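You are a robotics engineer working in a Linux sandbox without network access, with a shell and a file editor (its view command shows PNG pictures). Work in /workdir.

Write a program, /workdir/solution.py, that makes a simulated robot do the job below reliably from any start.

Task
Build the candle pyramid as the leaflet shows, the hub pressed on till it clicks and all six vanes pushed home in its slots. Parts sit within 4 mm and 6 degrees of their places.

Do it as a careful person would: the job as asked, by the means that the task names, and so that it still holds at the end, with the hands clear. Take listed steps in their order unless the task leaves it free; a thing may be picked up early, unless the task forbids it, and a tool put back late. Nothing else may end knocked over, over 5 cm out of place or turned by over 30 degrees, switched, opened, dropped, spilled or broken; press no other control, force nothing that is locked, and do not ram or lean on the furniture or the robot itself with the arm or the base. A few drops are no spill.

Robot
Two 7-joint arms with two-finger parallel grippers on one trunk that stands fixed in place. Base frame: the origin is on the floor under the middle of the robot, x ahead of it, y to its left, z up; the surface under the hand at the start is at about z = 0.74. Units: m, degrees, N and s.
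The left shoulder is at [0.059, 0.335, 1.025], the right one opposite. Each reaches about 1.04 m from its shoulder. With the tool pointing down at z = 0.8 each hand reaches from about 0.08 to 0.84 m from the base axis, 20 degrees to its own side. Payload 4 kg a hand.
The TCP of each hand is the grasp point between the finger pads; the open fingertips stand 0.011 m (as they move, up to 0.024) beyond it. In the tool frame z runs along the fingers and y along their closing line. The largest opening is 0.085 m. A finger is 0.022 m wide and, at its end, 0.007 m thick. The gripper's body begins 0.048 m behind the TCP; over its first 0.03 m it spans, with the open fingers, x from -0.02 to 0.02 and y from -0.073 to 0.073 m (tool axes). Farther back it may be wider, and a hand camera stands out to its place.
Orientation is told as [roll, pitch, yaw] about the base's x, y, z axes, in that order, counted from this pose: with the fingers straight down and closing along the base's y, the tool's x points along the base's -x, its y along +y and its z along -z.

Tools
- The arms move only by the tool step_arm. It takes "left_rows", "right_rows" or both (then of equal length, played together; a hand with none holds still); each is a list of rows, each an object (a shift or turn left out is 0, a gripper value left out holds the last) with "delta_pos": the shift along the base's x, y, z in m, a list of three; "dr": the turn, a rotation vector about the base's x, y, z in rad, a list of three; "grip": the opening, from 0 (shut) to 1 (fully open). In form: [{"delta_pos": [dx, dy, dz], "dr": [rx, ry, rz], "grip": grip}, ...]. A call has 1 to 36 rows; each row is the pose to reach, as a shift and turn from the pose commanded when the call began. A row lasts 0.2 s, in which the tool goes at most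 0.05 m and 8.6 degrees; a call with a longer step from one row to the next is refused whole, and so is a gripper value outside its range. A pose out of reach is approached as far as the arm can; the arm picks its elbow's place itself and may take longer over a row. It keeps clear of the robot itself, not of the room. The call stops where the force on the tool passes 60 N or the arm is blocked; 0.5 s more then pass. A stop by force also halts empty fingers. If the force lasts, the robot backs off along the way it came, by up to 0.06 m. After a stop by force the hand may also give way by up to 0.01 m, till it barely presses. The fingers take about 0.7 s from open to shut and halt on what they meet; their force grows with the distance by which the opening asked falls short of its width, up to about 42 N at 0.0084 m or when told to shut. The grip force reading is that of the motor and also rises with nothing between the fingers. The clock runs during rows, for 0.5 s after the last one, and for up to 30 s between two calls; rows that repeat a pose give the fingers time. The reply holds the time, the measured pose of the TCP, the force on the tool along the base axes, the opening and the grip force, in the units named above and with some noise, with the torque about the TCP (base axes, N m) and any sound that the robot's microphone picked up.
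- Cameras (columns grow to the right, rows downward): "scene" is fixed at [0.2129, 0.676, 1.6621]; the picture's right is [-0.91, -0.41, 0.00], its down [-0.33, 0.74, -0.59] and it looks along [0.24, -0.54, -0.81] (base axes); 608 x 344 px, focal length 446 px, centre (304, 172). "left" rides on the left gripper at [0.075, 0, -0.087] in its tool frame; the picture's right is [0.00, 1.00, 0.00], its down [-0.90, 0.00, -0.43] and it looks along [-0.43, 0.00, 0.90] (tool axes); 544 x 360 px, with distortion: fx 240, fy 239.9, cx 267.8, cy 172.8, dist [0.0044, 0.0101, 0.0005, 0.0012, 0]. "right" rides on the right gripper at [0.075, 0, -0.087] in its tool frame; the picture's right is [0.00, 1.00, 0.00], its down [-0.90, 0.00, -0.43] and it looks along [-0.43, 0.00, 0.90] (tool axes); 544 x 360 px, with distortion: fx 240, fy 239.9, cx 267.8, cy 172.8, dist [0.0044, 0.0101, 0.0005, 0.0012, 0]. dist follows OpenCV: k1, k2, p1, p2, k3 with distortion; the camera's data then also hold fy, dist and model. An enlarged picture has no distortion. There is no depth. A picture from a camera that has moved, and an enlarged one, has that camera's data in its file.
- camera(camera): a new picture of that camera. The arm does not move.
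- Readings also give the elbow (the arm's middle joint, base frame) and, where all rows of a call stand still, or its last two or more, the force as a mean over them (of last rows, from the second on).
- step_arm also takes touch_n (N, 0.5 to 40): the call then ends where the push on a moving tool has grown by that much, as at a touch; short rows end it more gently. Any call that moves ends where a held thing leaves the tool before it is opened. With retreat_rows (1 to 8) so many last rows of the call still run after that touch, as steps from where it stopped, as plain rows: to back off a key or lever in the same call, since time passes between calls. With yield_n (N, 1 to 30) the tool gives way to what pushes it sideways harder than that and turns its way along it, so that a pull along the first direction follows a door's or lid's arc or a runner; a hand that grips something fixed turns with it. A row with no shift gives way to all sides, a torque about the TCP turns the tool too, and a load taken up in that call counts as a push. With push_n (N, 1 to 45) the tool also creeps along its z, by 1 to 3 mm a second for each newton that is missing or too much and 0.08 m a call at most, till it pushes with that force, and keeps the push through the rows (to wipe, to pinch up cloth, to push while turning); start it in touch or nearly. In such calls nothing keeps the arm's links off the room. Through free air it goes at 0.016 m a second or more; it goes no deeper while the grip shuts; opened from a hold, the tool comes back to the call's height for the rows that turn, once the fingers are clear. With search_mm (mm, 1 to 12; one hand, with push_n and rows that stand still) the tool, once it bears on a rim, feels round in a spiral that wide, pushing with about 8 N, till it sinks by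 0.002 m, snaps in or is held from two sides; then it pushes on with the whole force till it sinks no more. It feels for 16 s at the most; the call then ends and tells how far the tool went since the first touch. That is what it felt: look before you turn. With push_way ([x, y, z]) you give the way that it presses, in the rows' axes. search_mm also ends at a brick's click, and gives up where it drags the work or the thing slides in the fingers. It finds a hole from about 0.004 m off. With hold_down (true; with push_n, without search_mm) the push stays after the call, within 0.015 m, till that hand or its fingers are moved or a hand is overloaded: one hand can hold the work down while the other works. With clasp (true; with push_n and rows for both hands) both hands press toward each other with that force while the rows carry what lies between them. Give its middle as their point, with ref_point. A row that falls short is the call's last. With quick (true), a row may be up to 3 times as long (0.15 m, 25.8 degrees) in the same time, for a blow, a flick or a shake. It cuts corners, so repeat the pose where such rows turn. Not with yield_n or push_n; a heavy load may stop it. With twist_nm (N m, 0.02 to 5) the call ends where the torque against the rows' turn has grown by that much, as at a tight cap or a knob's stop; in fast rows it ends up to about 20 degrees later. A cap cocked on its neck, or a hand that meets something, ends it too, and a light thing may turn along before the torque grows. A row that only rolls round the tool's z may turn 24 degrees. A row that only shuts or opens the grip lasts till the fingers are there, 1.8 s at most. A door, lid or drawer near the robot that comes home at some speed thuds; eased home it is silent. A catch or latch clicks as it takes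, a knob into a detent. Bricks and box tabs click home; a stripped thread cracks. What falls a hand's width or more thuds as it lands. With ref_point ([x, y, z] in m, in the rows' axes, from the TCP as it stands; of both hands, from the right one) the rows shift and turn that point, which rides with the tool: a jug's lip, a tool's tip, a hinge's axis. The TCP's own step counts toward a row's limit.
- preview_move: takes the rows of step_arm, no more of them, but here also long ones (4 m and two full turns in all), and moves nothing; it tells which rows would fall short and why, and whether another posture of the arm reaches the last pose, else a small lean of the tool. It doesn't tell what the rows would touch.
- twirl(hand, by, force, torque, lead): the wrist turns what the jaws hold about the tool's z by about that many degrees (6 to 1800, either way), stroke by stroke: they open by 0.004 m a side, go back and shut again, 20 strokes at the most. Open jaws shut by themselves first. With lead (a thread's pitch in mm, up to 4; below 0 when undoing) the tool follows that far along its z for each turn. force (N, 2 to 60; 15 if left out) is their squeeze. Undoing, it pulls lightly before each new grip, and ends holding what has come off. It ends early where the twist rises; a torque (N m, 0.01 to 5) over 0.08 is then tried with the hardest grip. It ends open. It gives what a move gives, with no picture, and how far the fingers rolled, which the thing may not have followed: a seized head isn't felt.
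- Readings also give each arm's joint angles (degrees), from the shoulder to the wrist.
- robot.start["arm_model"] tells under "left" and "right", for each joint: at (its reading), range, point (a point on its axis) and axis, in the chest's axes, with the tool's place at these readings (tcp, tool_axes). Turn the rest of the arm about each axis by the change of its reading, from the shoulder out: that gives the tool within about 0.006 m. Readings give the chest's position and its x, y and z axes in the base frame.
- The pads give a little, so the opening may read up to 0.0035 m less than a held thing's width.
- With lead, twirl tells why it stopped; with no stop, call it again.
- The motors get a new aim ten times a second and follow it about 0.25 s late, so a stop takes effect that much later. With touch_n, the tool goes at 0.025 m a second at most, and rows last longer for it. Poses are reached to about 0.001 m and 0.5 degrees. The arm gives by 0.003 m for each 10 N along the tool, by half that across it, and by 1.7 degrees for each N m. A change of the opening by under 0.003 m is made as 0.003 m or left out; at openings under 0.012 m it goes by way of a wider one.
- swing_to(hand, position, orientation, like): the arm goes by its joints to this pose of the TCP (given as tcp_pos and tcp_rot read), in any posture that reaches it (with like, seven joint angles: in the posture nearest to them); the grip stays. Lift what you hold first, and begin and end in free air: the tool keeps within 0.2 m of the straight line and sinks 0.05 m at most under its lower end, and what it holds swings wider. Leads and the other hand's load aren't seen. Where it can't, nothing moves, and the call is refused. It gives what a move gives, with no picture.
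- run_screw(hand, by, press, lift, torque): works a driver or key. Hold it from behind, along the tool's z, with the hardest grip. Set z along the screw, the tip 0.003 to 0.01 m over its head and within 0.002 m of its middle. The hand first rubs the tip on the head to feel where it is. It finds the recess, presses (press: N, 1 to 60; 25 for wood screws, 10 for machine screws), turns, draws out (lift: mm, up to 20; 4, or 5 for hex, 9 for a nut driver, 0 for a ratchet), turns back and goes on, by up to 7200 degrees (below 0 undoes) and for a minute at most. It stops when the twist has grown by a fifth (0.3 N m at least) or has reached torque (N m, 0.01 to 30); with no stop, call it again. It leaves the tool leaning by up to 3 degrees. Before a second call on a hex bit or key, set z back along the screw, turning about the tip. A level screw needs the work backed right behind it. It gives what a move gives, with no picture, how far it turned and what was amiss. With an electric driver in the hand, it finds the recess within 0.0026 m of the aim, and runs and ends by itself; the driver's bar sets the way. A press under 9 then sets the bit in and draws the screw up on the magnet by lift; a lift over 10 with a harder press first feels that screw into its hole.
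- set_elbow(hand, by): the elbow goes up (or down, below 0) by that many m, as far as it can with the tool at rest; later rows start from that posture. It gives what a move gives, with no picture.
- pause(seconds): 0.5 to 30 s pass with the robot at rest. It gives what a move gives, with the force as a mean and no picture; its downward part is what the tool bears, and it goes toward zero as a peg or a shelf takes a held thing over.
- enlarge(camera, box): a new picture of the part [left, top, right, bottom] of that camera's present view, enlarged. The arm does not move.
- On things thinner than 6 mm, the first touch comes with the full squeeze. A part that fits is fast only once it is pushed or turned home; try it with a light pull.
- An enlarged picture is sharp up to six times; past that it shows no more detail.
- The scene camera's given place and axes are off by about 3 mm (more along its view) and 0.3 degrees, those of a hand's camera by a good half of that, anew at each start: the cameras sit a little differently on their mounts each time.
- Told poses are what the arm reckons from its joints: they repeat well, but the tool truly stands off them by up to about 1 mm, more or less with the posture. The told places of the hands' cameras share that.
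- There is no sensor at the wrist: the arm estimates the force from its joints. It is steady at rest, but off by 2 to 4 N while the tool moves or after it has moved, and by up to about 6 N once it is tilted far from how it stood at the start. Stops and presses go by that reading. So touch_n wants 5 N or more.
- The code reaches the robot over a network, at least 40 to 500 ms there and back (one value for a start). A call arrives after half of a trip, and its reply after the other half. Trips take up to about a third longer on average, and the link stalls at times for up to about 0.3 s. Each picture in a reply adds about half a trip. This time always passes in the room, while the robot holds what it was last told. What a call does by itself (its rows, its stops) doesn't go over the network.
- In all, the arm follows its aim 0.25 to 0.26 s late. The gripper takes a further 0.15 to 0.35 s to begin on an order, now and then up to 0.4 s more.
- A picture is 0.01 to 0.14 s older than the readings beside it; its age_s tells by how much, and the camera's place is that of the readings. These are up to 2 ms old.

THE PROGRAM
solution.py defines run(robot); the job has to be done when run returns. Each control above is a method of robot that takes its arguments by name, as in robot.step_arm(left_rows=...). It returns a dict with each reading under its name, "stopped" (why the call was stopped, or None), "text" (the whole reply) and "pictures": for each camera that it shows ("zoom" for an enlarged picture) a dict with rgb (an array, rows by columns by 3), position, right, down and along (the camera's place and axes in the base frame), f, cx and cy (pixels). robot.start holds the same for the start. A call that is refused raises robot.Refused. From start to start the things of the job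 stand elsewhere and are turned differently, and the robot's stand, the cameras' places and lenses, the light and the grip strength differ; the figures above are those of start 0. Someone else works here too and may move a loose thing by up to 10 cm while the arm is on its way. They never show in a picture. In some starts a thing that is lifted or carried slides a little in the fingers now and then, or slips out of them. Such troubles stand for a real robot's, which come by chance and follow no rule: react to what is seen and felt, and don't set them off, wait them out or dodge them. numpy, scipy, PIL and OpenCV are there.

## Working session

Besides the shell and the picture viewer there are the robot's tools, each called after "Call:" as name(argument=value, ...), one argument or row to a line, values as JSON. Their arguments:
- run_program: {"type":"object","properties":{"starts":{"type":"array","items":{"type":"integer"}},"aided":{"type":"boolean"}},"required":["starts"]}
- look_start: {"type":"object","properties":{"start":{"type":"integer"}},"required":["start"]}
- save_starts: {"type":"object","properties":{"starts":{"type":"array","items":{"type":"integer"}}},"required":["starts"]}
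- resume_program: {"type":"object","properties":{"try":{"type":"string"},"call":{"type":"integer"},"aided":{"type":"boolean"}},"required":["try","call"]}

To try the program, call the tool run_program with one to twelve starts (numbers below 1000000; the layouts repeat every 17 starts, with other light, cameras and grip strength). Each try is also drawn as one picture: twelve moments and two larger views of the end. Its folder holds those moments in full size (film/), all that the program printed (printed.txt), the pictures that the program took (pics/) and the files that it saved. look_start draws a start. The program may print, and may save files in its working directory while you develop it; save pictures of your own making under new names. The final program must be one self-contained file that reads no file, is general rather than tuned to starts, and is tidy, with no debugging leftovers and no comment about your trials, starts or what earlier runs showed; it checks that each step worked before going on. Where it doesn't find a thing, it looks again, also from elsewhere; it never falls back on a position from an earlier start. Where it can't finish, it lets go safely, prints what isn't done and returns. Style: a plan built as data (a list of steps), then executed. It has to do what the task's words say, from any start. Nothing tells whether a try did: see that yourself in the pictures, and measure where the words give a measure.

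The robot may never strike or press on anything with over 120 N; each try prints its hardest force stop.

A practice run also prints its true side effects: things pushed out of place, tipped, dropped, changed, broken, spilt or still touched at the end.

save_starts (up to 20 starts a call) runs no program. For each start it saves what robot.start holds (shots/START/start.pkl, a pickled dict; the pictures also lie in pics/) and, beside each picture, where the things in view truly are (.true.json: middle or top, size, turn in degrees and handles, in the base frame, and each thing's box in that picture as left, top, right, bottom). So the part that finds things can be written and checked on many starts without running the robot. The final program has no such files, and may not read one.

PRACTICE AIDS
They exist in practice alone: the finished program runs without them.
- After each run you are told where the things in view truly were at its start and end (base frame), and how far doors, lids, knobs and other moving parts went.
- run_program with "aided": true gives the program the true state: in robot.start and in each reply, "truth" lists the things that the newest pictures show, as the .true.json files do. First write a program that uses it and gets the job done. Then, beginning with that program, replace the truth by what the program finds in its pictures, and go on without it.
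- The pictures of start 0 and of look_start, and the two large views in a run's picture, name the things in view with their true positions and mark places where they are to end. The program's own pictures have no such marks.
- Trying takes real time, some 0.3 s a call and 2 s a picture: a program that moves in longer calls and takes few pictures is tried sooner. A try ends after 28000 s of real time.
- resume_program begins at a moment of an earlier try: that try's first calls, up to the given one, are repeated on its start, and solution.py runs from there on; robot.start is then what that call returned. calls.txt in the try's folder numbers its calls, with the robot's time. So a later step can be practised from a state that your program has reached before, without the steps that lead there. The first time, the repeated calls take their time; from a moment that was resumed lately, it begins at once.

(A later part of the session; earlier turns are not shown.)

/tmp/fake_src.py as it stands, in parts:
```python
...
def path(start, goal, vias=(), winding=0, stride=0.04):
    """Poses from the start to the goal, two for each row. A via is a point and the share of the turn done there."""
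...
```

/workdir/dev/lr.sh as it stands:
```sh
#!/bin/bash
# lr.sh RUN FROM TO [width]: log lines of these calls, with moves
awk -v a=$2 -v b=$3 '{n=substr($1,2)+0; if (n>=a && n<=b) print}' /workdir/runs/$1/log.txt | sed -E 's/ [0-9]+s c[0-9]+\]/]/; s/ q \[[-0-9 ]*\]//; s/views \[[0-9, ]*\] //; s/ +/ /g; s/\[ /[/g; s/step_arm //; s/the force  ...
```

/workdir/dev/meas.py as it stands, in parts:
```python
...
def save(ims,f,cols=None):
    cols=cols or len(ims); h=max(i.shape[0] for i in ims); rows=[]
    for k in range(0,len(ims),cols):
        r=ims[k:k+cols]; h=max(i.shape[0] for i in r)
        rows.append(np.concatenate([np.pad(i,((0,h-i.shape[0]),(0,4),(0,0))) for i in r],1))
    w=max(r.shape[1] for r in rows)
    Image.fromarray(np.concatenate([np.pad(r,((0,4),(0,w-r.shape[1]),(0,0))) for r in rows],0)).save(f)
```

Call:
run_program(
  starts=[45,46,47,48,42,49,50,51],
)

```text
start 45: the program ran to its end; ended at 1899 s after 1084 calls; force stops 0; side effects: none; picture: runs/031_start45/film.png
truly, at the start (base frame, m): pyramid base middle [0.538, -0.016, 0.758], turned -97.0 degrees; pyramid turntable middle [0.656, 0.431, 0.859], turned -108.0 degrees; skep figure middle [0.303, 0.394, 0.753], turned -119.0 degrees; apple tree figure middle [0.576, 0.105, 0.752], turned -92.0 degrees; turned post middle [0.493, 0.42, 0.844], turned -98.0 degrees; beeswax candle middle [0.409, 0.433, 0.79], turned -98.0 degrees; turned post middle [0.484, 0.357, 0.844], turned -98.0 degrees; beeswax candle middle [0.4, 0.369, 0.79], turned -98.0 degrees; turned post middle [0.475, 0.294, 0.844], turned -98.0 degrees; beeswax candle middle [0.39, 0.306, 0.79], turned -98.0 degrees; turned post middle [0.465, 0.23, 0.844], turned -98.0 degrees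; beeswax candle middle [0.381, 0.243, 0.79], turned -98.0 degrees; pyramid cross middle [0.5, -0.336, 0.77], turned -91.0 degrees; pyramid vane middle [0.404, -0.232, 0.771], turned -91.0 degrees; pyramid vane middle [0.401, -0.357, 0.771], turned -91.0 degrees; pyramid vane middle [0.357, -0.23, 0.771], turned -91.0 degrees
truly, at the end (base frame, m): pyramid base middle [0.541, -0.015, 0.758], turned -97.0 degrees; pyramid turntable middle [0.541, -0.015, 0.862], turned 175.0 degrees; skep figure middle [0.512, -0.012, 0.805], turned -41.0 degrees; apple tree figure middle [0.571, -0.019, 0.815], turned -85.0 degrees; turned post middle [0.609, -0.023, 0.845], turned -37.0 degrees; beeswax candle middle [0.611, 0.04, 0.793], turned -51.0 degrees; turned post middle [0.549, 0.052, 0.845], turned -37.0 degrees; beeswax candle middle [0.486, 0.054, 0.793], turned 23.0 degrees; turned post middle [0.474, -0.008, 0.845], turned -51.0 degrees; beeswax candle middle [0.471, -0.071, 0.793], turned 99.0 degrees; turned post middle [0.533, -0.083, 0.845], turned -127.0 degrees; beeswax candle middle [0.596, -0.085, 0.793], turned -97.0 degrees; pyramid cross middle [0.542, -0.016, 0.925], turned -97.0 degrees; pyramid vane middle [0.582, 0.04, 0.96], turned 53.0 degrees; pyramid vane middle [0.515, 0.046, 0.961], turned 113.0 degrees; pyramid vane middle [0.502, -0.069, 0.961], turned -127.0 degrees

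start 46: the program ran to its end; ended at 1435 s after 904 calls; force stops 0; side effects: none; picture: runs/031_start46/film.png
truly, at the start (base frame, m): pyramid base middle [0.52, 0.037, 0.758], turned -97.0 degrees; pyramid turntable middle [0.612, 0.336, 0.859], turned 18.0 degrees; skep figure middle [0.322, 0.498, 0.762], turned -177.0 degrees; apple tree figure middle [0.437, 0.471, 0.773], turned -127.0 degrees; turned post middle [0.46, 0.419, 0.844], turned -86.0 degrees; beeswax candle middle [0.375, 0.413, 0.79], turned -86.0 degrees; turned post middle [0.465, 0.355, 0.844], turned -86.0 degrees; beeswax candle middle [0.38, 0.349, 0.79], turned -86.0 degrees; turned post middle [0.47, 0.292, 0.844], turned -86.0 degrees; beeswax candle middle [0.385, 0.285, 0.79], turned -86.0 degrees; turned post middle [0.475, 0.228, 0.844], turned -86.0 degrees; beeswax candle middle [0.39, 0.221, 0.79], turned -86.0 degrees; pyramid cross middle [0.515, -0.34, 0.77], turned -110.0 degrees; pyramid vane middle [0.458, -0.211, 0.771], turned -110.0 degrees; pyramid vane middle [0.415, -0.328, 0.771], turned -110.0 degrees; pyramid vane middle [0.413, -0.195, 0.771], turned -110.0 degrees
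truly, at the end (base frame, m): pyramid base middle [0.522, 0.037, 0.758], turned -97.0 degrees; pyramid turntable middle [0.521, 0.037, 0.862], turned 173.0 degrees; skep figure middle [0.551, 0.033, 0.805], turned 125.0 degrees; apple tree figure middle [0.491, 0.041, 0.815], turned -44.0 degrees; turned post middle [0.513, -0.03, 0.845], turned -127.0 degrees; beeswax candle middle [0.467, 0.107, 0.793], turned 8.0 degrees; turned post middle [0.454, 0.046, 0.845], turned -82.0 degrees; beeswax candle middle [0.451, -0.018, 0.793], turned 113.0 degrees; turned post middle [0.53, 0.104, 0.845], turned -126.0 degrees; beeswax candle middle [0.576, -0.034, 0.793], turned -82.0 degrees; turned post middle [0.589, 0.029, 0.845], turned -68.0 degrees; beeswax candle middle [0.592, 0.091, 0.793], turned -24.0 degrees; pyramid cross middle [0.522, 0.037, 0.925], turned -97.0 degrees; pyramid vane middle [0.587, 0.028, 0.961], turned -8.0 degrees; pyramid vane middle [0.547, -0.024, 0.961], turned -68.0 degrees; pyramid vane middle [0.563, 0.091, 0.96], turned 52.0 degrees

start 47: the program ran to its end; ended at 1154 s after 669 calls; force stops 0; side effects: none; picture: runs/031_start47/film.png
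truly, at the start (base frame, m): pyramid base middle [0.417, -0.049, 0.758], turned 8.0 degrees; pyramid turntable middle [0.505, 0.381, 0.844], turned 126.0 degrees; skep figure middle [0.45, 0.228, 0.777], turned -35.0 degrees; apple tree figure middle [0.364, 0.4, 0.773], turned 89.0 degrees; turned post middle [0.405, 0.336, 0.844], turned -90.0 degrees; beeswax candle middle [0.32, 0.336, 0.79], turned -90.0 degrees; turned post middle [0.405, 0.272, 0.844], turned -90.0 degrees; beeswax candle middle [0.32, 0.272, 0.79], turned -90.0 degrees; turned post middle [0.405, 0.208, 0.844], turned -90.0 degrees; beeswax candle middle [0.32, 0.208, 0.79], turned -90.0 degrees; turned post middle [0.405, 0.144, 0.844], turned -90.0 degrees; beeswax candle middle [0.32, 0.144, 0.79], turned -90.0 degrees; pyramid cross middle [0.462, -0.437, 0.77], turned -112.0 degrees; pyramid vane middle [0.41, -0.306, 0.771], turned -112.0 degrees; pyramid vane middle [0.363, -0.422, 0.771], turned -112.0 degrees; pyramid vane middle [0.366, -0.289, 0.771], turned -112.0 degrees
truly, at the end (base frame, m): pyramid base middle [0.417, -0.049, 0.758], turned 8.0 degrees; pyramid turntable middle [0.417, -0.05, 0.862], turned 144.0 degrees; skep figure middle [0.442, -0.067, 0.805], turned -10.0 degrees; apple tree figure middle [0.393, -0.032, 0.816], turned 151.0 degrees; turned post middle [0.35, -0.059, 0.845], turned -112.0 degrees; beeswax candle middle [0.346, 0.003, 0.793], turned 68.0 degrees; turned post middle [0.408, 0.018, 0.845], turned -52.0 degrees; beeswax candle middle [0.364, -0.121, 0.793], turned 143.0 degrees; turned post middle [0.427, -0.117, 0.845], turned -66.0 degrees; beeswax candle middle [0.471, 0.022, 0.793], turned -7.0 degrees; turned post middle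 [0.484, -0.04, 0.845], turned -37.0 degrees; beeswax candle middle [0.489, -0.103, 0.793], turned -51.0 degrees; pyramid cross middle [0.417, -0.05, 0.925], turned -82.0 degrees; pyramid vane middle [0.41, -0.116, 0.961], turned -97.0 degrees; pyramid vane middle [0.471, -0.089, 0.961], turned -37.0 degrees; pyramid vane middle [0.366, -0.288, 0.771], turned -112.0 degrees
Given up: no vane is to be seen.
Not done: 4 x vane

start 48: the program ran to its end; ended at 1485 s after 907 calls; force stops 0; side effects: none; picture: runs/031_start48/film.png
truly, at the start (base frame, m): pyramid base middle [0.52, -0.03, 0.758], turned 4.0 degrees; pyramid turntable middle [0.592, 0.404, 0.844], turned 26.0 degrees; skep figure middle [0.515, 0.275, 0.778], turned -92.0 degrees; apple tree figure middle [0.248, 0.232, 0.773], turned -14.0 degrees; turned post middle [0.415, 0.405, 0.844], turned -92.0 degrees; beeswax candle middle [0.33, 0.408, 0.79], turned -92.0 degrees; turned post middle [0.412, 0.341, 0.844], turned -92.0 degrees; beeswax candle middle [0.327, 0.344, 0.79], turned -92.0 degrees; turned post middle [0.41, 0.277, 0.844], turned -92.0 degrees; beeswax candle middle [0.325, 0.28, 0.79], turned -92.0 degrees; turned post middle [0.407, 0.213, 0.844], turned -92.0 degrees; beeswax candle middle [0.322, 0.216, 0.79], turned -92.0 degrees; pyramid cross middle [0.488, -0.358, 0.77], turned -87.0 degrees; pyramid vane middle [0.384, -0.262, 0.771], turned -87.0 degrees; pyramid vane middle [0.391, -0.387, 0.771], turned -87.0 degrees; pyramid vane middle [0.337, -0.265, 0.771], turned -87.0 degrees
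truly, at the end (base frame, m): pyramid base middle [0.521, -0.029, 0.758], turned 4.0 degrees; pyramid turntable middle [0.521, -0.029, 0.862], turned 6.0 degrees; skep figure middle [0.551, -0.026, 0.805], turned -114.0 degrees; apple tree figure middle [0.491, -0.032, 0.815], turned -138.0 degrees; turned post middle [0.526, -0.097, 0.845], turned -146.0 degrees; beeswax candle middle [0.58, 0.038, 0.793], turned -41.0 degrees; turned post middle [0.453, -0.034, 0.845], turned -87.0 degrees; beeswax candle middle [0.454, 0.03, 0.793], turned 19.0 degrees; turned post middle [0.517, 0.038, 0.845], turned -87.0 degrees; beeswax candle middle [0.462, -0.096, 0.793], turned -116.0 degrees; turned post middle [0.589, -0.025, 0.845], turned -41.0 degrees; beeswax candle middle [0.588, -0.087, 0.793], turned -86.0 degrees; pyramid cross middle [0.521, -0.03, 0.926], turned -86.0 degrees; pyramid vane middle [0.483, 0.026, 0.961], turned 124.0 degrees; pyramid vane middle [0.454, -0.034, 0.961], turned -176.0 degrees; pyramid vane middle [0.558, -0.084, 0.961], turned -56.0 degrees

start 42: the program ran to its end; ended at 1233 s after 756 calls; force stops 0; side effects: none; picture: runs/031_start42/film.png
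truly, at the start (base frame, m): pyramid base middle [0.497, 0.001, 0.758], turned -88.0 degrees; pyramid turntable middle [0.659, 0.404, 0.844], turned 149.0 degrees; skep figure middle [0.696, 0.275, 0.753], turned 91.0 degrees; apple tree figure middle [0.6, 0.142, 0.752], turned 144.0 degrees; turned post middle [0.472, 0.387, 0.844], turned -80.0 degrees; beeswax candle middle [0.388, 0.373, 0.79], turned -80.0 degrees; turned post middle [0.483, 0.324, 0.844], turned -80.0 degrees; beeswax candle middle [0.399, 0.31, 0.79], turned -80.0 degrees; turned post middle [0.494, 0.261, 0.844], turned -80.0 degrees; beeswax candle middle [0.41, 0.247, 0.79], turned -80.0 degrees; turned post middle [0.504, 0.198, 0.844], turned -80.0 degrees; beeswax candle middle [0.42, 0.183, 0.79], turned -80.0 degrees; pyramid cross middle [0.581, -0.33, 0.77], turned -73.0 degrees; pyramid vane middle [0.458, -0.261, 0.771], turned -73.0 degrees; pyramid vane middle [0.494, -0.38, 0.771], turned -73.0 degrees; pyramid vane middle [0.413, -0.274, 0.771], turned -73.0 degrees
truly, at the end (base frame, m): pyramid base middle [0.498, 0.001, 0.758], turned -88.0 degrees; pyramid turntable middle [0.498, 0.001, 0.862], turned -165.0 degrees; skep figure middle [0.527, 0.009, 0.805], turned -56.0 degrees; apple tree figure middle [0.469, -0.007, 0.815], turned -153.0 degrees; turned post middle [0.43, -0.001, 0.845], turned -59.0 degrees; beeswax candle middle [0.433, 0.062, 0.793], turned 32.0 degrees; turned post middle [0.496, 0.069, 0.845], turned -88.0 degrees; beeswax candle middle [0.436, -0.065, 0.793], turned 105.0 degrees; turned post middle [0.5, -0.067, 0.845], turned -103.0 degrees; beeswax candle middle [0.559, 0.065, 0.793], turned -14.0 degrees; turned post middle [0.566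, 0.003, 0.845], turned -28.0 degrees; beeswax candle middle [0.562, -0.06, 0.793], turned -44.0 degrees; pyramid cross middle [0.499, 0.001, 0.925], turned -88.0 degrees; pyramid vane middle [0.479, -0.063, 0.961], turned -107.0 degrees; pyramid vane middle [0.431, -0.014, 0.962], turned -168.0 degrees; pyramid vane middle [0.815, -0.345, 0.741], turned 167.0 degrees
Given up: no grasp of the vane is free.
Not done: 4 x vane

start 49: the program ran to its end; ended at 1431 s after 895 calls; force stops 0; side effects: none; picture: runs/031_start49/film.png
truly, at the start (base frame, m): pyramid base middle [0.544, 0.031, 0.758], turned -87.0 degrees; pyramid turntable middle [0.683, 0.423, 0.844], turned -91.0 degrees; skep figure middle [0.357, 0.044, 0.762], turned -148.0 degrees; apple tree figure middle [0.36, 0.105, 0.773], turned -12.0 degrees; turned post middle [0.495, 0.45, 0.844], turned -103.0 degrees; beeswax candle middle [0.413, 0.47, 0.79], turned -103.0 degrees; turned post middle [0.481, 0.388, 0.844], turned -103.0 degrees; beeswax candle middle [0.398, 0.407, 0.79], turned -103.0 degrees; turned post middle [0.466, 0.326, 0.844], turned -103.0 degrees; beeswax candle middle [0.383, 0.345, 0.79], turned -103.0 degrees; turned post middle [0.451, 0.263, 0.844], turned -103.0 degrees; beeswax candle middle [0.368, 0.283, 0.79], turned -103.0 degrees; pyramid cross middle [0.559, -0.301, 0.77], turned -81.0 degrees; pyramid vane middle [0.446, -0.216, 0.771], turned -81.0 degrees; pyramid vane middle [0.466, -0.339, 0.771], turned -81.0 degrees; pyramid vane middle [0.4, -0.223, 0.771], turned -81.0 degrees
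truly, at the end (base frame, m): pyramid base middle [0.546, 0.031, 0.758], turned -87.0 degrees; pyramid turntable middle [0.546, 0.031, 0.862], turned -176.0 degrees; skep figure middle [0.516, 0.029, 0.805], turned 83.0 degrees; apple tree figure middle [0.576, 0.033, 0.815], turned -40.0 degrees; turned post middle [0.614, 0.035, 0.845], turned -120.0 degrees; beeswax candle middle [0.605, 0.097, 0.793], turned -57.0 degrees; turned post middle [0.55, -0.037, 0.845], turned -170.0 degrees; beeswax candle middle [0.488, -0.036, 0.793], turned 111.0 degrees; turned post middle [0.543, 0.099, 0.845], turned -132.0 degrees; beeswax candle middle [0.48, 0.09, 0.793], turned 3.0 degrees; turned post middle [0.479, 0.027, 0.845], turned -56.0 degrees; beeswax candle middle [0.613, -0.028, 0.793], turned -104.0 degrees; pyramid cross middle [0.546, 0.031, 0.925], turned -87.0 degrees; pyramid vane middle [0.575, 0.091, 0.961], turned 64.0 degrees; pyramid vane middle [0.508, 0.086, 0.961], turned 124.0 degrees; pyramid vane middle [0.517, -0.029, 0.961], turned -116.0 degrees

start 50: the program ran to its end; ended at 1510 s after 899 calls; force stops 0; side effects: none; picture: runs/031_start50/film.png
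truly, at the start (base frame, m): pyramid base middle [0.561, 0.065, 0.758], turned 4.0 degrees; pyramid turntable middle [0.559, 0.443, 0.861], turned -84.0 degrees; skep figure middle [0.646, 0.406, 0.762], turned 60.0 degrees; apple tree figure middle [0.498, 0.526, 0.773], turned 54.0 degrees; turned post middle [0.451, 0.464, 0.844], turned -84.0 degrees; beeswax candle middle [0.367, 0.456, 0.79], turned -84.0 degrees; turned post middle [0.458, 0.4, 0.844], turned -84.0 degrees; beeswax candle middle [0.373, 0.392, 0.79], turned -84.0 degrees; turned post middle [0.464, 0.337, 0.844], turned -84.0 degrees; beeswax candle middle [0.379, 0.328, 0.79], turned -84.0 degrees; turned post middle [0.47, 0.273, 0.844], turned -84.0 degrees; beeswax candle middle [0.386, 0.265, 0.79], turned -84.0 degrees; pyramid cross middle [0.536, -0.312, 0.77], turned -103.0 degrees; pyramid vane middle [0.463, -0.19, 0.771], turned -103.0 degrees; pyramid vane middle [0.435, -0.312, 0.771], turned -103.0 degrees; pyramid vane middle [0.418, -0.18, 0.771], turned -103.0 degrees
truly, at the end (base frame, m): pyramid base middle [0.563, 0.065, 0.758], turned 4.0 degrees; pyramid turntable middle [0.563, 0.065, 0.862], turned 5.0 degrees; skep figure middle [0.593, 0.068, 0.805], turned -160.0 degrees; apple tree figure middle [0.533, 0.063, 0.815], turned 86.0 degrees; turned post middle [0.567, -0.003, 0.845], turned -86.0 degrees; beeswax candle middle [0.621, 0.132, 0.793], turned -41.0 degrees; turned post middle [0.495, 0.061, 0.845], turned -41.0 degrees; beeswax candle middle [0.496, 0.124, 0.793], turned 19.0 degrees; turned post middle [0.559, 0.133, 0.845], turned -116.0 degrees; beeswax candle middle [0.504, -0.002, 0.793], turned 124.0 degrees; turned post middle [0.63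, 0.07, 0.845], turned -87.0 degrees; beeswax candle middle [0.63, 0.007, 0.793], turned -71.0 degrees; pyramid cross middle [0.563, 0.065, 0.925], turned -86.0 degrees; pyramid vane middle [0.629, 0.07, 0.961], turned 4.0 degrees; pyramid vane middle [0.6, 0.01, 0.961], turned -56.0 degrees; pyramid vane middle [0.593, 0.126, 0.961], turned 64.0 degrees

start 51: the program ran to its end; ended at 1697 s after 979 calls; force stops 0; side effects: none; picture: runs/031_start51/film.png
truly, at the start (base frame, m): pyramid base middle [0.395, 0.041, 0.758], turned -4.0 degrees; pyramid turntable middle [0.536, 0.46, 0.844], turned 172.0 degrees; skep figure middle [0.509, 0.291, 0.777], turned -65.0 degrees; apple tree figure middle [0.647, 0.342, 0.773], turned -171.0 degrees; turned post middle [0.446, 0.411, 0.844], turned -89.0 degrees; beeswax candle middle [0.361, 0.409, 0.79], turned -89.0 degrees; turned post middle [0.448, 0.347, 0.844], turned -89.0 degrees; beeswax candle middle [0.363, 0.345, 0.79], turned -89.0 degrees; turned post middle [0.449, 0.283, 0.844], turned -89.0 degrees; beeswax candle middle [0.364, 0.281, 0.79], turned -89.0 degrees; turned post middle [0.45, 0.219, 0.844], turned -89.0 degrees; beeswax candle middle [0.365, 0.217, 0.79], turned -89.0 degrees; pyramid cross middle [0.545, -0.286, 0.77], turned -91.0 degrees; pyramid vane middle [0.449, -0.182, 0.771], turned -91.0 degrees; pyramid vane middle [0.446, -0.307, 0.771], turned -91.0 degrees; pyramid vane middle [0.402, -0.181, 0.771], turned -91.0 degrees
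truly, at the end (base frame, m): pyramid base middle [0.396, 0.042, 0.758], turned -4.0 degrees; pyramid turntable middle [0.396, 0.042, 0.862], turned 40.0 degrees; skep figure middle [0.419, 0.061, 0.805], turned -156.0 degrees; apple tree figure middle [0.373, 0.022, 0.815], turned -27.0 degrees; turned post middle [0.464, 0.037, 0.845], turned -47.0 degrees; beeswax candle middle [0.337, 0.108, 0.793], turned 12.0 degrees; turned post middle [0.392, -0.026, 0.845], turned -108.0 degrees; beeswax candle middle [0.329, -0.017, 0.793], turned 116.0 degrees; turned post middle [0.4, 0.109, 0.845], turned -77.0 degrees; beeswax candle middle [0.455, -0.025, 0.793], turned -109.0 degrees; turned post middle [0.328, 0.046, 0.845], turned 143.0 degrees; beeswax candle middle [0.463, 0.1, 0.793], turned -49.0 degrees; pyramid cross middle [0.396, 0.042, 0.925], turned -94.0 degrees; pyramid vane middle [0.385, 0.107, 0.961], turned 99.0 degrees; pyramid vane middle [0.334, 0.065, 0.961], turned 159.0 degrees; pyramid vane middle [0.406, -0.024, 0.961], turned -81.0 degrees
```

```bash
cd /workdir; for s in 45 46 47 48 42 49 50 51; do echo == $s; grep "TROUBLE" runs/031_start$s/log.txt | sed -E 's/ c[0-9]+\]/]/; s/TROUBLE //; s/\| in/|/' | cut -c1-150 | head -9; done
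```

```text
== 45
[123 295s] the skep has to be grasped anew | hand_over < carry_out < work < run < run < <module> < _run_c
[146 351s] the skep has to be grasped anew | hand_over < carry_out < work < run < run < <module> < _run_c
[174 428s] the skep has to be grasped anew | hand_over < carry_out < work < run < run < <module> < _run_c
== 46
== 47
[563 960s] the vane is not in the fingers | check_hold < fetch < carry_out < work < run < run < <module>
[584 998s] no vane is to be seen | locate < spot < take_stock < carry_out < work < run < run < 
[602 1036s] no vane is to be seen | locate < spot < take_stock < carry_out < work < run < run < 
[618 1062s] no vane is to be seen | locate < spot < take_stock < carry_out < work < run < run < 
[634 1088s] no vane is to be seen | locate < spot < take_stock < carry_out < work < run < run < 
[650 1114s] no vane is to be seen | locate < spot < take_stock < carry_out < work < run < run < 
[669 1154s] no vane is to be seen | locate < spot < take_stock < carry_out < work < run < run < 
== 48
[875 1423s] the right hand finds no free way | travel < take_knob < line_up < work < run < run < <module> <
== 42
[122 250s] the skep has to be grasped anew | hand_over < carry_out < work < run < run < <module> < _run_c
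[358 655s] the hub is not in the fingers | check_hold < fetch < carry_out < work < run < run < <module>
[641 1021s] the vane is not seen in the fingers | find_in_hand < <lambda> < bring < slot_in < carry_out < work
[666 1062s] the vane is not seen in the fingers | find_in_hand < <lambda> < bring < slot_in < carry_out < work
[691 1103s] the vane is not seen in the fingers | find_in_hand < <lambda> < bring < slot_in < carry_out < work
[716 1144s] the vane is not seen in the fingers | find_in_hand < <lambda> < bring < slot_in < carry_out < work
[735 1185s] no grasp of the vane is free | fetch < carry_out < work < run < run < <module> < _run_code 
[744 1204s] no grasp of the vane is free | fetch < carry_out < work < run < run < <module> < _run_code 
[752 1224s] no grasp of the vane is free | fetch < carry_out < work < run < run < <module> < _run_code 
== 49
[890 1422s] the right hand did not get through: None | play < look_from < peer < look_over < work < run < run < <mo
== 50
[893 1490s] the right hand did not get through: None | play < look_from < peer < look_over < work < run < run < <mo
== 51
[104 239s] the skep is not where it seemed to be | inspect < fetch < carry_out < work < run < run < <module> < 
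[145 331s] the skep has to be grasped anew | hand_over < carry_out < work < run < run < <module> < _run_c
[185 430s] the skep does not sit in its seat | build_in < carry_out < work < run < run < <module> < _run_co
[198 460s] the skep is not where it seemed to be | inspect < fetch < carry_out < work < run < run < <module> < 
[252 572s] the post is not where it was | grasp < _logged_grasp < fetch < carry_out < work < run < run
[974 1686s] the right hand did not get through: None | play < look_from < peer < look_over < work < run < run < <mo
```

```bash
cd /workdir; dev/lr.sh 031_start47 553 586 160 | head -44; echo; dev/lr.sh 031_start42 620 646 160
```

```text
[553] . left 4 [0.4188 -0.0522 0.9945] [0.1 -0.6 -6.8] F [-1.0 0.1 2.2] w 0.0176 
[554] . left 1 0.3247058823529411 [0.4186 -0.0523 0.9939] [0.1 -0.5 -6.9] F [-0.6 -0.4 1.0] w 0.0276 
[555] . left 6 [0.4171 -0.0521 1.0638] [0.1 -0.6 -6.9] F [-0.3 -0.5 -3.4] w 0.0276 
[555] ===== STEP vane
[556] . left 17 [0.4536 0.4722 1.1761] [0.0 0.3 119.9] F [0.6 0.7 -2.1] w 0.0276 
[556] GRASP right vane [338.74 -355.75 762.68] tilt 90.0@158 yaw -111.9 lean 18 vs axis 90 cost 1.1 room 18
[557] . right 1 0.24705882352941172 [0.4116 -0.2098 0.9672] [-45.1 12.9 -108.7] F [0.5 2.2 -0.4] w 0.0208 
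[558] . right 9 [0.3006 -0.4501 0.8622] [-0.2 18.2 -112.1] F [0.9 1.3 1.1] w 0.0208 
[559] fit vane q 0.49 n 129 moved [0.03 0.3 -0.47] [-0.1 -0.9 0.37] -> [338.59 -355.34 762.44] tilt 90.9@158 yaw -111.7
[560] . right 3 [0.3036 -0.4418 0.8337] [0.9 18.6 -111.3] F [0.1 -2.0 0.9] w 0.0208 
[561] . right 4 {'touch_n': 10} [0.3087 -0.43 0.7949] [0.9 18.6 -111.3] F [0.2 -0.8 1.5] w 0.0208 
[562] . right 1 0.0 [0.3087 -0.43 0.7952] [1.2 18.0 -111.2] F [-0.4 -0.5 2.1] w 0.0032 
[563] . right 6 [0.3088 -0.4297 0.8301] [1.2 17.9 -111.2] F [-0.8 -1.7 -0.1] w 0.0 stopped in row 6 (right hand): the held thing left the tool; the commanded po
[563] TROUBLE the vane is not in the fingers | in check_hold < fetch < carry_out < work < run < run < <module>
[563] RECOVER False
[564] . right 1 0.0 [0.3089 -0.4297 0.83] [1.2 18.0 -111.2] F [-0.9 -1.6 0.2] w 0.0 
[565] . left 1 0.44235294117647056 [0.4538 0.4719 1.176] [-0.1 0.2 119.8] F [-1.1 -1.8 -3.4] w 0.0376 
[566] . right 1 0.11764705882352941 [0.3088 -0.4297 0.8301] [1.2 18.0 -111.2] F [-0.9 -1.6 0.1] w 0.01 
[567] . right 11 [0.4535 -0.4713 1.176] [-0.1 0.1 -119.9] F [-0.8 1.1 -0.1] w 0.01 
[568] . swing_to right 0 {'hand': 'right'} [0.4538 -0.4716 1.1768] [0.1 0.2 -119.8] F [-0.7 0.6 -1.5] w 0.01 
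[568] ===== STEP vane
[569] . left 1 1.0 [0.4538 0.4719 1.176] [-0.1 0.2 119.8] F [-0.3 -0.1 -0.3] w 0.0852 
[570] . left 9 [0.4925 0.2495 1.1016] [0.2 26.7 82.7] F [-0.4 -3.6 -4.0] w 0.0852 
[572] . left 11 [0.6021 0.3228 1.1007] [-0.1 6.3 29.7] F [-2.1 -1.0 -1.6] w 0.0852 
[574] . left 8 [0.3607 0.2234 1.1292] [0.0 6.9 0.2] F [-2.2 -1.5 -1.6] w 0.0852 
[576] . left 17 [0.4535 0.4721 1.1759] [0.0 -0.1 120.0] F [-1.1 -2.0 -0.5] w 0.0852 
[577] . right 1 1.0 [0.4538 -0.4718 1.1767] [0.1 0.2 -119.8] F [-1.2 0.9 0.3] w 0.0852 
[578] . right 9 [0.5008 -0.1913 1.115] [-0.3 25.9 -83.7] F [-1.1 -0.2 0.1] w 0.0852 
[580] . right 10 [0.5717 -0.3025 1.0953] [0.0 8.6 -36.6] F [0.2 2.0 -0.6] w 0.0852 
[582] . right 7 [0.4 -0.1959 1.1244] [0.2 6.1 -5.1] F [-0.7 0.6 -0.8] w 0.0852 
[584] . right 17 [0.4546 -0.4716 1.1766] [0.0 0.0 -120.2] F [-0.5 0.6 -0.8] w 0.0852 
[584] score vane 0.05
[584] search vane 0
[584] TROUBLE no vane is to be seen | in locate < spot < take_stock < carry_out < work < run < run < 
[584] RECOVER False
[584] ===== STEP vane
[585] . left 1 1.0 [0.4535 0.4718 1.176] [-0.1 -0.1 119.9] F [-2.2 -0.8 -0.5] w 0.0852 
[586] . left 10 [0.4292 0.1567 1.115] [0.0 23.2 74.6] F [-2.7 -2.0 -2.3] w 0.0852 

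[620] . right 1 0.24705882352941172 [0.3515 -0.0587 0.9737] [-45.8 8.4 -171.1] F [0.1 1.0 -1.7] w 0.0207 
[621] . right 17 [0.4281 -0.319 0.8617] [-0.1 18.4 -73.0] F [0.2 0.5 -0.4] w 0.0207 
[622] fit vane q 0.83 n 131 moved [-1.84 -0.5 -0.58] [-0.07 0.38 -0.15] -> [396.23 -222.34 762.19] tilt 89.6@-163 yaw -73.2
[623] . right 3 [0.4232 -0.3113 0.8344] [-0.2 18.4 -73.1] F [0.0 0.9 -1.3] w 0.0207 
[624] . right 4 {'touch_n': 10} [0.4191 -0.2985 0.7945] [-0.3 17.9 -73.6] F [0.5 0.6 0.1] w 0.0207 
[625] . right 1 0.0 [0.4196 -0.2986 0.7947] [-0.8 17.9 -73.7] F [0.6 0.7 -0.3] w 0.0032 
[626] . right 6 [0.4197 -0.2986 0.8297] [-0.8 18.0 -73.7] F [0.0 0.7 -1.3] w 0.0032 
[627] . left 1 0.4235294117647059 [0.4535 0.4715 1.1768] [0.2 0.0 119.9] F [-1.5 -1.5 -1.0] w 0.0363 
[628] . left 21 [0.4968 0.0203 1.0642] [-0.2 -0.1 -78.3] F [-0.8 -1.5 -0.2] w 0.0363 
[629] . left 2 [0.4983 -0.001 1.059] [-0.1 -0.1 -70.4] F [-1.4 -0.2 -0.3] w 0.0363 
[630] gauge_rotor[21] hub q 0.59 n 188 moved [0. 0.01 -0.02] [0.05 0.06 60.49] -> [498.42 -0.26 950.37] tilt 0.1@31 yaw 139.8
[631] . left 4 [0.499 -0.0002 1.0285] [-0.1 -0.1 -70.4] F [-1.4 0.6 -0.2] w 0.0363 
[632] . left 3 {'touch_n': 8} [0.4982 -0.0 0.9991] [0.4 -0.1 -70.4] F [-0.1 -0.9 -0.1] w 0.0363 
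[633] . left 1 [0.4981 -0.0001 0.9991] [0.4 -0.1 -70.4] F [0.0 -0.8 -0.2] w 0.0363 
[634] . left 1 0.0 [0.4981 -0.0001 0.9991] [0.4 -0.1 -70.4] F [0.0 -0.9 -0.2] w 0.0177 
[635] . left 4 [0.4983 -0.0004 0.9991] [0.4 -0.2 -70.4] F [-0.6 -0.5 6.0] w 0.0177 
[636] . left 4 [0.4987 -0.0009 0.9989] [0.4 -0.3 -70.5] F [-0.8 -0.9 9.6] w 0.0177 
[637] . left 4 [0.4989 -0.0007 0.9989] [0.4 -0.5 -70.5] F [-0.9 -1.1 12.4] w 0.0177 
[638] fit hub q 0.85 n 371 moved [0.78 -0.17 -0. ] [0.14 0.21 1.06] -> [499.1 -0.37 950.36] tilt 0.3@-20 yaw 140.9
[639] . right 18 [0.3767 -0.0614 0.9761] [-48.5 19.2 -179.8] F [-2.2 -2.1 -1.5] w 0.0032 
[641] fit hub q 0.74 n 272 moved [0.48 0.59 -0.04] [-0.22 0.19 -0.18] -> [499.5 0.13 950.33] tilt 0.5@14 yaw 140.7
[641] TROUBLE the vane is not seen in the fingers | in find_in_hand < <lambda> < bring < slot_in < carry_out < work
[641] find_in_hand[34] vane q 0.30 n 222 moved [-15.62 5.1 -9.89] [-12.47 28.95 33.97] -> [409.78 6.07 926.27] tilt 45.7@114 yaw -122.0
[642] . left 4 [0.4998 -0.0004 0.9991] [0.4 -0.5 -70.6] F [-0.6 1.2 9.1] w 0.0177 
[643] . left 4 [0.4997 -0.0002 0.9991] [0.4 -0.4 -70.5] F [0.9 1.1 4.4] w 0.0177 
[644] . left 1 0.32588235294117646 [0.4999 0.0001 0.9991] [0.3 -0.5 -70.6] F [-1.1 0.4 -1.1] w 0.0276 
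[645] . left 6 [0.4981 0.0005 1.0651] [0.4 0.0 -70.5] F [-1.5 -0.1 -0.3] w 0.0271 
[645] RECOVER False
[646] . right 1 0.0 [0.3776 -0.0611 0.9759] [-48.4 19.3 -179.8] F [-1.3 -0.2 -2.1] w 0.0032 
```

```bash
cd /workdir; cat src/s4*.py; sed -n 14,32p src/s2*.py; sed -n 66,125p src/s2*.py; ls runs/031_start47/pics | sed -n '1,3p;$p'; cat dev/ov.py | head -40
```

```text
# ---------------------------------------------------------------- finding by colour

# Mean and spread of hue (from yellow toward red), chroma and log brightness, once the table is a standard green.
TABLE_GREEN = np.array([125.0, 145.0, 105.0])
COLOURS = {
    "table": ((-23.5, 0.34, 4.95), (4.5, 0.045, 0.28)),
    "wood": ((40.5, 0.44, 4.55), (4.5, 0.07, 0.36)),
    "paper": ((0.0, 0.05, 5.45), (60.0, 0.06, 0.2)),
    "red": ((79.0, 0.88, 4.3), (4.5, 0.18, 0.4)),
    "wax": ((18.0, 1.0, 5.0), (4.0, 0.22, 0.4)),
    "brass": ((16.0, 0.75, 5.0), (7.0, 0.35, 0.45)),
    "beech": ((27.0, 0.55, 5.0), (4.0, 0.16, 0.37)),
    "maple": ((24.0, 0.48, 5.1), (4.0, 0.12, 0.35)),
    "veneer": ((17.0, 0.28, 5.15), (5.5, 0.16, 0.4)),
    "straw": ((14.0, 0.8, 5.2), (3.5, 0.13, 0.3)),
    "leaf": ((-25.5, 0.87, 5.05), (5.0, 0.14, 0.35)),
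    "fir": ((-42.0, 0.62, 4.55), (4.0, 0.13, 0.3)),
}


class Room:
    """The light and the table's place, as the first wide views show them."""

    def __init__(self, views):
        self.gains = {side: white_balance([view for view in views if view.side == side]) for side in ("left", "right")}
        spots = np.array([[(x / 100, y / 100, TABLE) for y in range(-85, 86)] for x in range(10, 70)])
        green = sum(sample(evidence(view, self, ["table"], ())[0], view.project(spots)[0] + 1) for view in views).clip(-1, 1)
        width = round(TABLE_SIZE[1] * 100)
        near, side = max(itertools.product(range(30), range(spots.shape[1] - width)),
                         key=lambda corner: green[corner[0]:, corner[1]:corner[1] + width].sum())
        self.corner = spots[near, side, :2] - 0.005

    def on_table(self, points, margin=0.0):
        offsets = points[..., :2] - self.corner
        return np.all((offsets > margin) & (offsets < TABLE_SIZE - margin), axis=-1)


def white_balance(views):
    """The gains that turn the table in these views into the standard green."""
    pixels = np.concatenate([view.rgb[::4, ::4].reshape(-1, 3) for view in views]).astype(float)
    green = (pixels[:, 1] ** 2 > 1.25 * pixels[:, 0] * pixels[:, 2]) & (pixels[:, 1] > np.maximum(pixels[:, 0], 60))
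    return TABLE_GREEN / np.median(pixels[green], axis=0) if green.sum() > 100 else np.ones(3)


def covered(view, things):
    """The pixels that the hands and the things take up, apart from the dark faces that parts may lie on."""
    mask = np.zeros(view.rgb.shape[:2], np.uint8)
    for thing in [*view.hands, *things]:
        for solid in thing.shape.solids:
            pixels, depth = view.project(carry(thing.pose, solid.corners))
            if solid.colour not in ("wood", "fir") and (depth > 0.01).sum() > 2:
                cv2.fillConvexPoly(mask, cv2.convexHull(np.rint(pixels[depth > 0.01]).astype(np.int32)), 1)
    return cv2.dilate(mask, np.ones((5, 5), np.uint8)) > 0


def evidence(view, room, colours, things):
    """Per colour a map from -1 (something else) over 0 (hidden, or a known thing) to 1, framed by zeros."""
    logs = np.log(cv2.GaussianBlur(view.rgb, (0, 0), 0.7).astype(np.float32) * room.gains[view.side].astype(np.float32) + 10)
    redness, yellowness = logs[..., 0] - logs[..., 1], logs[..., 1] - logs[..., 2]
    features = np.degrees(np.arctan2(redness, yellowness)), np.hypot(redness, yellowness), logs[..., 1]

    def likelihood(colour):
        return sum(-0.5 * ((feature - mean) / spread) ** 2 - float(np.log(spread))
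                   for feature, mean, spread in zip(features, *COLOURS[colour]))

    ground = {name: likelihood(name) for name in ("table", "wood")}
    seen, maps = ~covered(view, things), []
    for colour in colours:
        rival = np.max([value for name, value in ground.items() if name != colour], axis=0).clip(-4.0)
        maps.append(np.pad(np.clip((likelihood(colour) - rival) / 2, -1, 1) * seen, 1))
    return np.maximum(maps, np.max(maps, axis=0).clip(None, 0)).astype(np.float32)


class Pattern:
    """The coloured surface of one or more shapes, as a few weighted points."""

    def __init__(self, members, rng):
        found = [(shape.surface(min(0.008, shape.reach / 14)), pose) for shape, pose in members]
        points = np.concatenate([carry(pose, part[0]) for part, pose in found])
        normals = np.concatenate([part[1] @ pose[:3, :3].T for part, pose in found])
        colours = np.concatenate([part[2] for part, _ in found])
        self.colours = [name for name in COLOURS if np.sum(colours == name) > 12]
        groups = [rng.permutation(np.flatnonzero(colours == name))[:200 // len(self.colours)] for name in self.colours]
        chosen = np.concatenate(groups)
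        self.points, self.normals = points[chosen].astype(np.float32), normals[chosen].astype(np.float32)
        self.colour = np.repeat(np.arange(len(groups)), [len(group) for group in groups])

    def scores(self, poses, views, maps, every=1):
        """For each pose how much of the views bears it out, above all in its weakest colour."""
        points, normals, colour = self.points[::every], self.normals[::every], self.colour[::every]
        weights, total = np.eye(len(self.colours), dtype=np.float32)[colour], 0.0
        for view, table in zip(views, maps):
            seen = (inverse(view.camera) @ poses).astype(np.float32)
            place = [seen[:, k, :3] @ points.T + seen[:, k, 3:] for k in range(3)]
            depth = np.maximum(place[2], 0.05)
            area = -sum(place[k] * (seen[:, k, :3] @ normals.T) for k in range(3)) / depth ** 3
            u, v = (np.clip(flat / depth * float(view.f) + float(centre) + 1.5, 0, size + 1).astype(np.int32)
                    for flat, centre, size in zip(place, view.centre, view.size))
            total = total + (table[colour, v, u] * area.clip(0)) @ weights * (view.camera[2, 3] - TABLE) ** 2
        total = total / weights.sum(axis=0)
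        return 2 * (total.min(axis=1) + total.mean(axis=1))


def spins(vectors):
    poses = np.tile(np.eye(4), (len(vectors), 1, 1))
    poses[:, :3, :3] = Rotation.from_rotvec(vectors).as_matrix()
    return poses


def levels(things):
    """The heights at which a loose part may lie: on the table, on a tray or the base, or on the turntable."""
    return [TABLE, TRAY_TOP] + [thing.pose[2, 3] + DISC_TOP * MM for thing in things if thing.kind == "turntable" and thing.built]


def search(kind, views, room, known, load=()):
    """Poses at which the colours of the views suggest a thing of this kind with its load, best first."""
    rng, shape, loose = np.random.default_rng(len(views)), SHAPES[kind], kind in RESTS
    pattern = Pattern([(LEAFLET_MARGIN if kind == "leaflet" else shape, np.eye(4)), *load], rng)
    lifts = np.array(levels(known)) - TABLE
    maps = [evidence(view, room, pattern.colours, known) for view in views]
    for view, table in zip(views, maps) if loose else ():
        pixels = np.argwhere(table.max(axis=0) > 0)
        table[(slice(None), *pixels[~room.on_table(view.on_level(pixels[:, ::-1] - 1, TABLE))].T)] = 0

    def settled(poses, lift):
        lowest = (poses[:, 2, :3] @ shape.corners.T).min(axis=1) + poses[:, 2, 3]
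        poses[:, 2, 3] += TABLE + np.clip(lift(lowest - TABLE), 0, (lifts[-1] + MM) * loose) - lowest
        return poses

    # Each guess puts a point of the pattern on the ray of a pixel that has its colour.
    guesses = []
    for view, table in zip(views, maps):
        for colour in range(len(pattern.colours)):
            pixels = np.argwhere(table[colour] > 0.5)[:, ::-1] - 1
            count = min(len(pixels), 5000 // len(views) // len(pattern.colours))
            if count:
                tilts, yaws, rolls = np.radians(rng.choice(RESTS.get(kind, (0,)), count)), *rng.uniform(0, 7, (2, count))
                poses = spins(yaws[:, None] * UP) @ spins(tilts[:, None] * [0, 1, 0]) @ spins(rolls[:, None] * UP)
                poses = settled(poses, lambda height: rng.choice(lifts, len(height)))
                anchors = pattern.points[rng.choice(np.flatnonzero(pattern.colour == colour), count)]
                anchors = (poses[:, :3, :3] @ anchors[..., None])[..., 0] + poses[:, :3, 3]
                poses[:, :3, 3] += view.on_level(pixels[rng.choice(len(pixels), count)], anchors[:, 2:]) - anchors
                guesses.append(poses[room.on_table(poses[:, :3, 3])])
    if not sum(len(poses) for poses in guesses):
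        return []
    poses = np.concatenate(guesses)
    poses = poses[np.argsort(-pattern.scores(poses, views, maps, every=4))[:32]]

    # Each of the best guesses then climbs by itself.
    for size in np.geomspace(1.0, 0.08, 16):
        draws = rng.normal(size=(len(poses), 10, 6)) * size * (np.arange(10) > 0)[:, None]
        draws = (draws * (rng.random(draws.shape) < 0.6)).reshape(-1, 6)
        children = np.repeat(poses, 10, axis=0)
        middles = children[:, :3, :3] @ shape.middle + children[:, :3, 3]
        children = spins(draws[:, 3:] * [0.2 * loose, 0.2 * loose, 0.35]) @ children
        children[:, :3, 3] = middles - children[:, :3, :3] @ shape.middle + draws[:, :3] * min(0.25 * shape.reach, 0.03)
        children = settled(children, lambda height: height)
        scores = (pattern.scores(children, views, maps) * room.on_table(middles)).reshape(-1, 10)
        poses, scores = children[10 * np.arange(len(poses)) + scores.argmax(axis=1)], scores.max(axis=1)
        if size < 0.4:
            order = np.argsort(-scores)[:16]
            poses, scores = poses[order], scores[order]
    note("score", kind, "%.2f" % scores[0])
    return list(poses[scores > max(0.3, 0.7 * scores[0])])


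def standing(pose, shape, level):
    """The pose raised or lowered till its lowest point is at that level."""
    return moved(pose, UP * (level - carry(pose, shape.corners)[:, 2].min()))


def fit_turned(kind, pose, views, loose, others, reach):
    """A fit that also tries all turns of a part with sockets or slots, and takes the nearest of those alike."""
    match = fit(SHAPES[kind], pose, views, loose(pose), others, reach)
    if kind not in TURNS:
        return match
    marks, period = TURNS[kind]
    tries = [match.pose @ turn("z", yaw) for yaw in np.arange(-period / 2, period / 2, 7.5)]
    best = max((fit(marks, pose, views, freedom([0.3] * 3, [0.1, 0.1, 3], pose), others, 0.003) for pose in tries),
               key=lambda match: match.quality * min(match.count, 60))
    return fit(SHAPES[kind], best.pose, views, freedom([0.5] * 3, [0.5] * 3, best.pose), others, 0.002)


def identify(kind, guesses, views, others):
    """The best edge fit of a loose part near the guessed poses, in any of the ways it can rest."""
    shape = SHAPES[kind]
    points, _, colours = shape.surface(shape.reach / 8)
    heart = points[np.isin(colours, list(COLOURS))].mean(axis=0)

    def loose(pose):
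        return freedom([3] * 3, [5] * 3, pose @ shift(*heart))

    tries = []
    for pose in guesses:
        if all(angle(pose[:3, 2], other[:3, 2]) > 8 or length(pose[:3, 3] - other[:3, 3]) > 0.005 for other in tries):
            tries.append(pose)
    tries, place = tries[:5], carry(guesses[0], heart)
    sight = sum(unit(view.camera[:3, 3] - place) for view in views)
    for tilt, level in itertools.product(RESTS[kind], levels(others)) if shape.reach < 0.05 else ():
        for yaw in range(0, 360, 20 if tilt else 360):
            pose = standing(turn("z", yaw) @ turn("y", tilt), shape, level)
            offset = place - carry(pose, heart)
            if abs(offset[2]) < 0.012:
                tries.append(moved(pose, offset - sight * offset[2] / sight[2]))
    best = max((fit(shape, pose, views, loose(pose), others, 0.008) for pose in tries), key=lambda match: match.quality)
    return fit_turned(kind, best.pose, views, loose, others, 0.005)
    """A slot of the hub: x points out of it and y along its slanted width."""
    return turn("z", 60 * index) @ shift(HUB_RADIUS * MM, 0, SLOT_HEIGHT * MM) @ turn("x", SLOT_SLANT)


def vane_solids(frame=np.eye(4)):
    """A vane from the tip of its tang on along x."""
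    return [Prism("veneer", mirrored(half), (-1.75, 1.75), frame) for half in (
        [(21.3, 11), (96.3, 23.9), (104, 17.9), (VANE_LENGTH, 8)], [(0, 2.9), (3.2, 5.1), (22.3, 5.1)])]


BASE_TOP, BEARING_TOP, POST_SOCKET_TOP, CUP_TOP = 16.0, 36.0, 30.0, 34.0
POST_CIRCLE, CUP_CIRCLE, FIGURE_CIRCLE = 68.0, 89.0, 30.0
DISC_LOW, DISC_TOP, FIGURE_SOCKET_TOP, SHAFT_TOP = 18.0, 24.0, 34.0, 208.5
HUB_RADIUS, HUB_TOP, KNOB_TOP, SLOT_HEIGHT, SLOT_SLANT = 31.0, 22.2, 48.5, 12.3, 45.0
PEG, TENON, SLOT_DEPTH, POST_LENGTH, VANE_LENGTH, CROSS_TOP = 9.0, 12.0, 18.0, 176.0, 107.0, 11.0
SHAFT_PLAY = 3.5
POST_ROW, VANE_RACKS = (-96, -32, 32, 96), list(itertools.product((-31, -156), (-97, -144, -191)))
SKEP_COILS = (15, 15, 14.8, 14.4, 13.8, 12.8, 11.3, 8.8)
POST_END = [(0, 2.2), (3, 4), (TENON, 4), (TENON, 8.5), (26, 8.5), (29, 6.2), (36, 8.5), (40, 8.5), (47, 7)]
    "post tray": Shape(
        [block("wood", (-135, 135), (-130, 167), (-15, 0))]
        + [Lathe("wood", [(0, radius), (height, radius)], (x, y)) for x, y, radius, height in
           [(x, 0, 11.5, 13) for x in POST_ROW] + [(x, -85, 12, 9) for x in POST_ROW]
           + [(-71, 104, 16.5, 17), (29, 104, 10, 10), (99, 104, 10, 10)]]),
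    "vane tray": Shape(
        [block("wood", (-175, 92), (-210, 88), (-15, 0))]
        + [block("wood", (x - 3.5, x + 3.5), (-14, 14), (0, 10)) for x in (-35, 35)]
        + [block("wood", (x + 24, x + 94), (y + side - 2.5, y + side + 2.5), (0, 9))
           for x, y in VANE_RACKS for side in (-4.5, 4.5)]),
    "leaflet": Shape([Prism("paper", [(0, 0), (200, 0), (148.5, 257)], (-210, 210), turn("x", 90))]),
}

# The leaflet is told by its white margin and the table round it.
LEAFLET_FACE = turn("y", -60)
LEAFLET_MARGIN = Shape(
    [block("paper", (0, 20), (-210, 210), (0, 0.1), LEAFLET_FACE), block("table", (-25, 0), (-235, 235), (0, 0.1))]
    + [block("paper", (20, 200), y, (0, 0.1), LEAFLET_FACE) for y in ((-210, -190), (190, 210))]
    + [block("table", (0, 120), y, (0, 0.1), LEAFLET_FACE) for y in ((-235, -210), (210, 235))])

# What each tray keeps, and where.
KEPT = {
    "post tray": [("post", shift(x * MM, 0, MM)) for x in POST_ROW]
    + [("candle", shift(x * MM, -85 * MM, 0)) for x in POST_ROW],
    "vane tray": [("cross", shift(0, 0, 10 * MM))]
    + [("vane", shift(x * MM, y * MM, 7.5 * MM) @ turn("y", -9.8) @ turn("x", 90)) for x, y in VANE_RACKS],
}

# The tilts about y at which a loose part comes to rest.
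RESTS = {"turntable": (0, 18, 36, 105), "tree": (0, 55, 78, 100), "skep": (0, 98), "post": (0, 90), "candle": (0, 90),
         "cross": (0,), "hub": (0, 90, 135), "vane": (0,)}

# Round parts whose sockets or slots show how they are turned, and after how many degrees these repeat.
TURNS = {kind: (Shape(SHAPES[kind].solids, SHAPES[kind].marks, plain=2), period)
         for kind, period in (("turntable", 180), ("hub", 60))}


# ---------------------------------------------------------------- the hand, in the tool's frame

WIDEST = 0.085


def fingertip(opening):
    """How far the fingertips stand beyond the TCP."""
    return np.sqrt(0.0575 ** 2 - (opening / 2 - 0.0057) ** 2) - 0.033


def hand_shape(opening):
    """The fingers and the palm, as far as the hand's own camera sees them."""
    y, z = opening / 2 / MM, fingertip(opening) / MM
    sides = [[(y, z - 38), (y + 7, z - 38), (y + 7, z), (y, z)],
             [(y + 7, z - 38), (y + 14, z - 38), (y + 14, z - 8), (y + 7, z - 4)],
             [(7, -78), (20, -84), (y + 13, z - 52), (y + 13, z - 38), (y + 1, z - 38)],
             [(25, -88), (66, -88), (y + 32, z - 52), (y + 13, z - 38), (y + 8, z - 50)]]
    side_view = turn("z", 90) @ turn("x", 90)
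    solids = [block("hand", (-32, 32), (-40, 40), (-140, -70)), block("hand", (-21, 21), (-18, 18), (-70, -56))]
    for yaw in (0, 180):
        for polygon, half in zip(sides, (11, 8, 20, 14)):
            solids.append(Prism("hand", polygon, (-half, half), turn("z", yaw) @ side_view))
    return Shape(solids)
000_left.json
000_left.png
000_right.json
723_zoom.png
"""ov.py RUN [calls or kinds...]: overlays of logged fits -> pics/m.png"""
from lib import *
from PIL import Image
_ix={}
def pic_of(run,d):
    if run not in _ix:
        F=sorted(glob.glob(run+'/pics/*_zoom.json'),key=lambda f:int(os.path.basename(f).split('_')[0])); J=[json.load(open(f)) for f in F]
        _ix[run]=F,np.array([[*(np.array(j['position'])*1e4),j['f'],j['cx'],j['cy']] for j in J])
    F,A=_ix[run]; k=np.abs(A-[*(d['told'][:3,3]*1e4),d['f'],*(d['centre']+.5)]).sum(1).argmin()
    return np.array(Image.open(F[k][:-4]+'png').convert('RGB'))
def views_of(run,f):
    out=[]
    for d in f['views']:
        rgb=pic_of(run,d)
        T=d['told']; v=View(dict(rgb=rgb,position=T[:3,3],right=T[:3,0],down=T[:3,1],along=T[:3,2],f=d['f'],cx=d['centre'][0]+.5,cy=d['centre'][1]+.5),d['side'],np.eye(4),[Thing('hand',p,hand_shape(o)) for p,o in d.get('hands') or [(d['tool'],d['opening'])]]); v.camera=d['camera']; v.n=d['n']; out.append(v)
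    return out
def fits(run): return pickle.load(open(run+'/fits.pkl','rb'))
def others_of(f): return [Thing(k,p) for k,p in f['others']]
if __name__=='__main__':
    run='/workdir/runs/'+sys.argv[1]; ims=[]; cols=3
    for f in fits(run):
        if (str(f['call']) in sys.argv[2:] or f['kind'] in sys.argv[2:]) and len(f['views'])<=4:
            for v in views_of(run,f):
                im=draw(v,[(SHAPES[f['kind']],f['pose'])],others_of(f)); cv2.putText(im,f"{v.n} {f['kind']} {f['q']:.2f}",(4,16),0,0.55,(255,255,255),2); ims.append(im)
    save(ims[:16],'/workdir/pics/m.png',3 if len(ims)<10 else 4)
```

```bash
cd /workdir; cat >> dev/ov.py <<'E'
def zooms(run):
    """the enlarged pictures of a run, in the order taken, with the log's call numbers"""
    import re
    F=sorted(glob.glob(run+'/pics/*_zoom.png'),key=lambda f:int(os.path.basename(f).split('_')[0]))
    calls=[int(l.split()[0].rstrip(':.')) for l in open(run+'/calls.txt') if 'enlarge' in l]
    return dict(zip(calls,F))
E
head -3 runs/031_start47/calls.txt | cut -c1-150; cd dev; python3 - <<'E'
from ov import *
Z=zooms('/workdir/runs/031_start47'); print(len(Z),[k for k in Z if 555<k<590])
Z2=zooms('/workdir/runs/031_start42'); print([k for k in Z2 if 635<k<760])
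ims=[np.array(Image.open(Z[k]).convert('RGB')) for k in (559,579,581,583)]+[np.array(Image.open(Z2[k]).convert('RGB')) for k in (640,641)]
save(ims,'/workdir/pics/m.png',3)
E
```

```text
1 1.0 s step_arm
2 5.0 s swing_to
3 6.0 s step_arm
155 [559, 571, 573, 575, 579, 581, 583, 587, 589]
[638, 640, 641, 655, 663, 665, 666, 680, 688, 690, 691, 705, 713, 715, 716, 733, 735, 742, 744, 749, 752]
```

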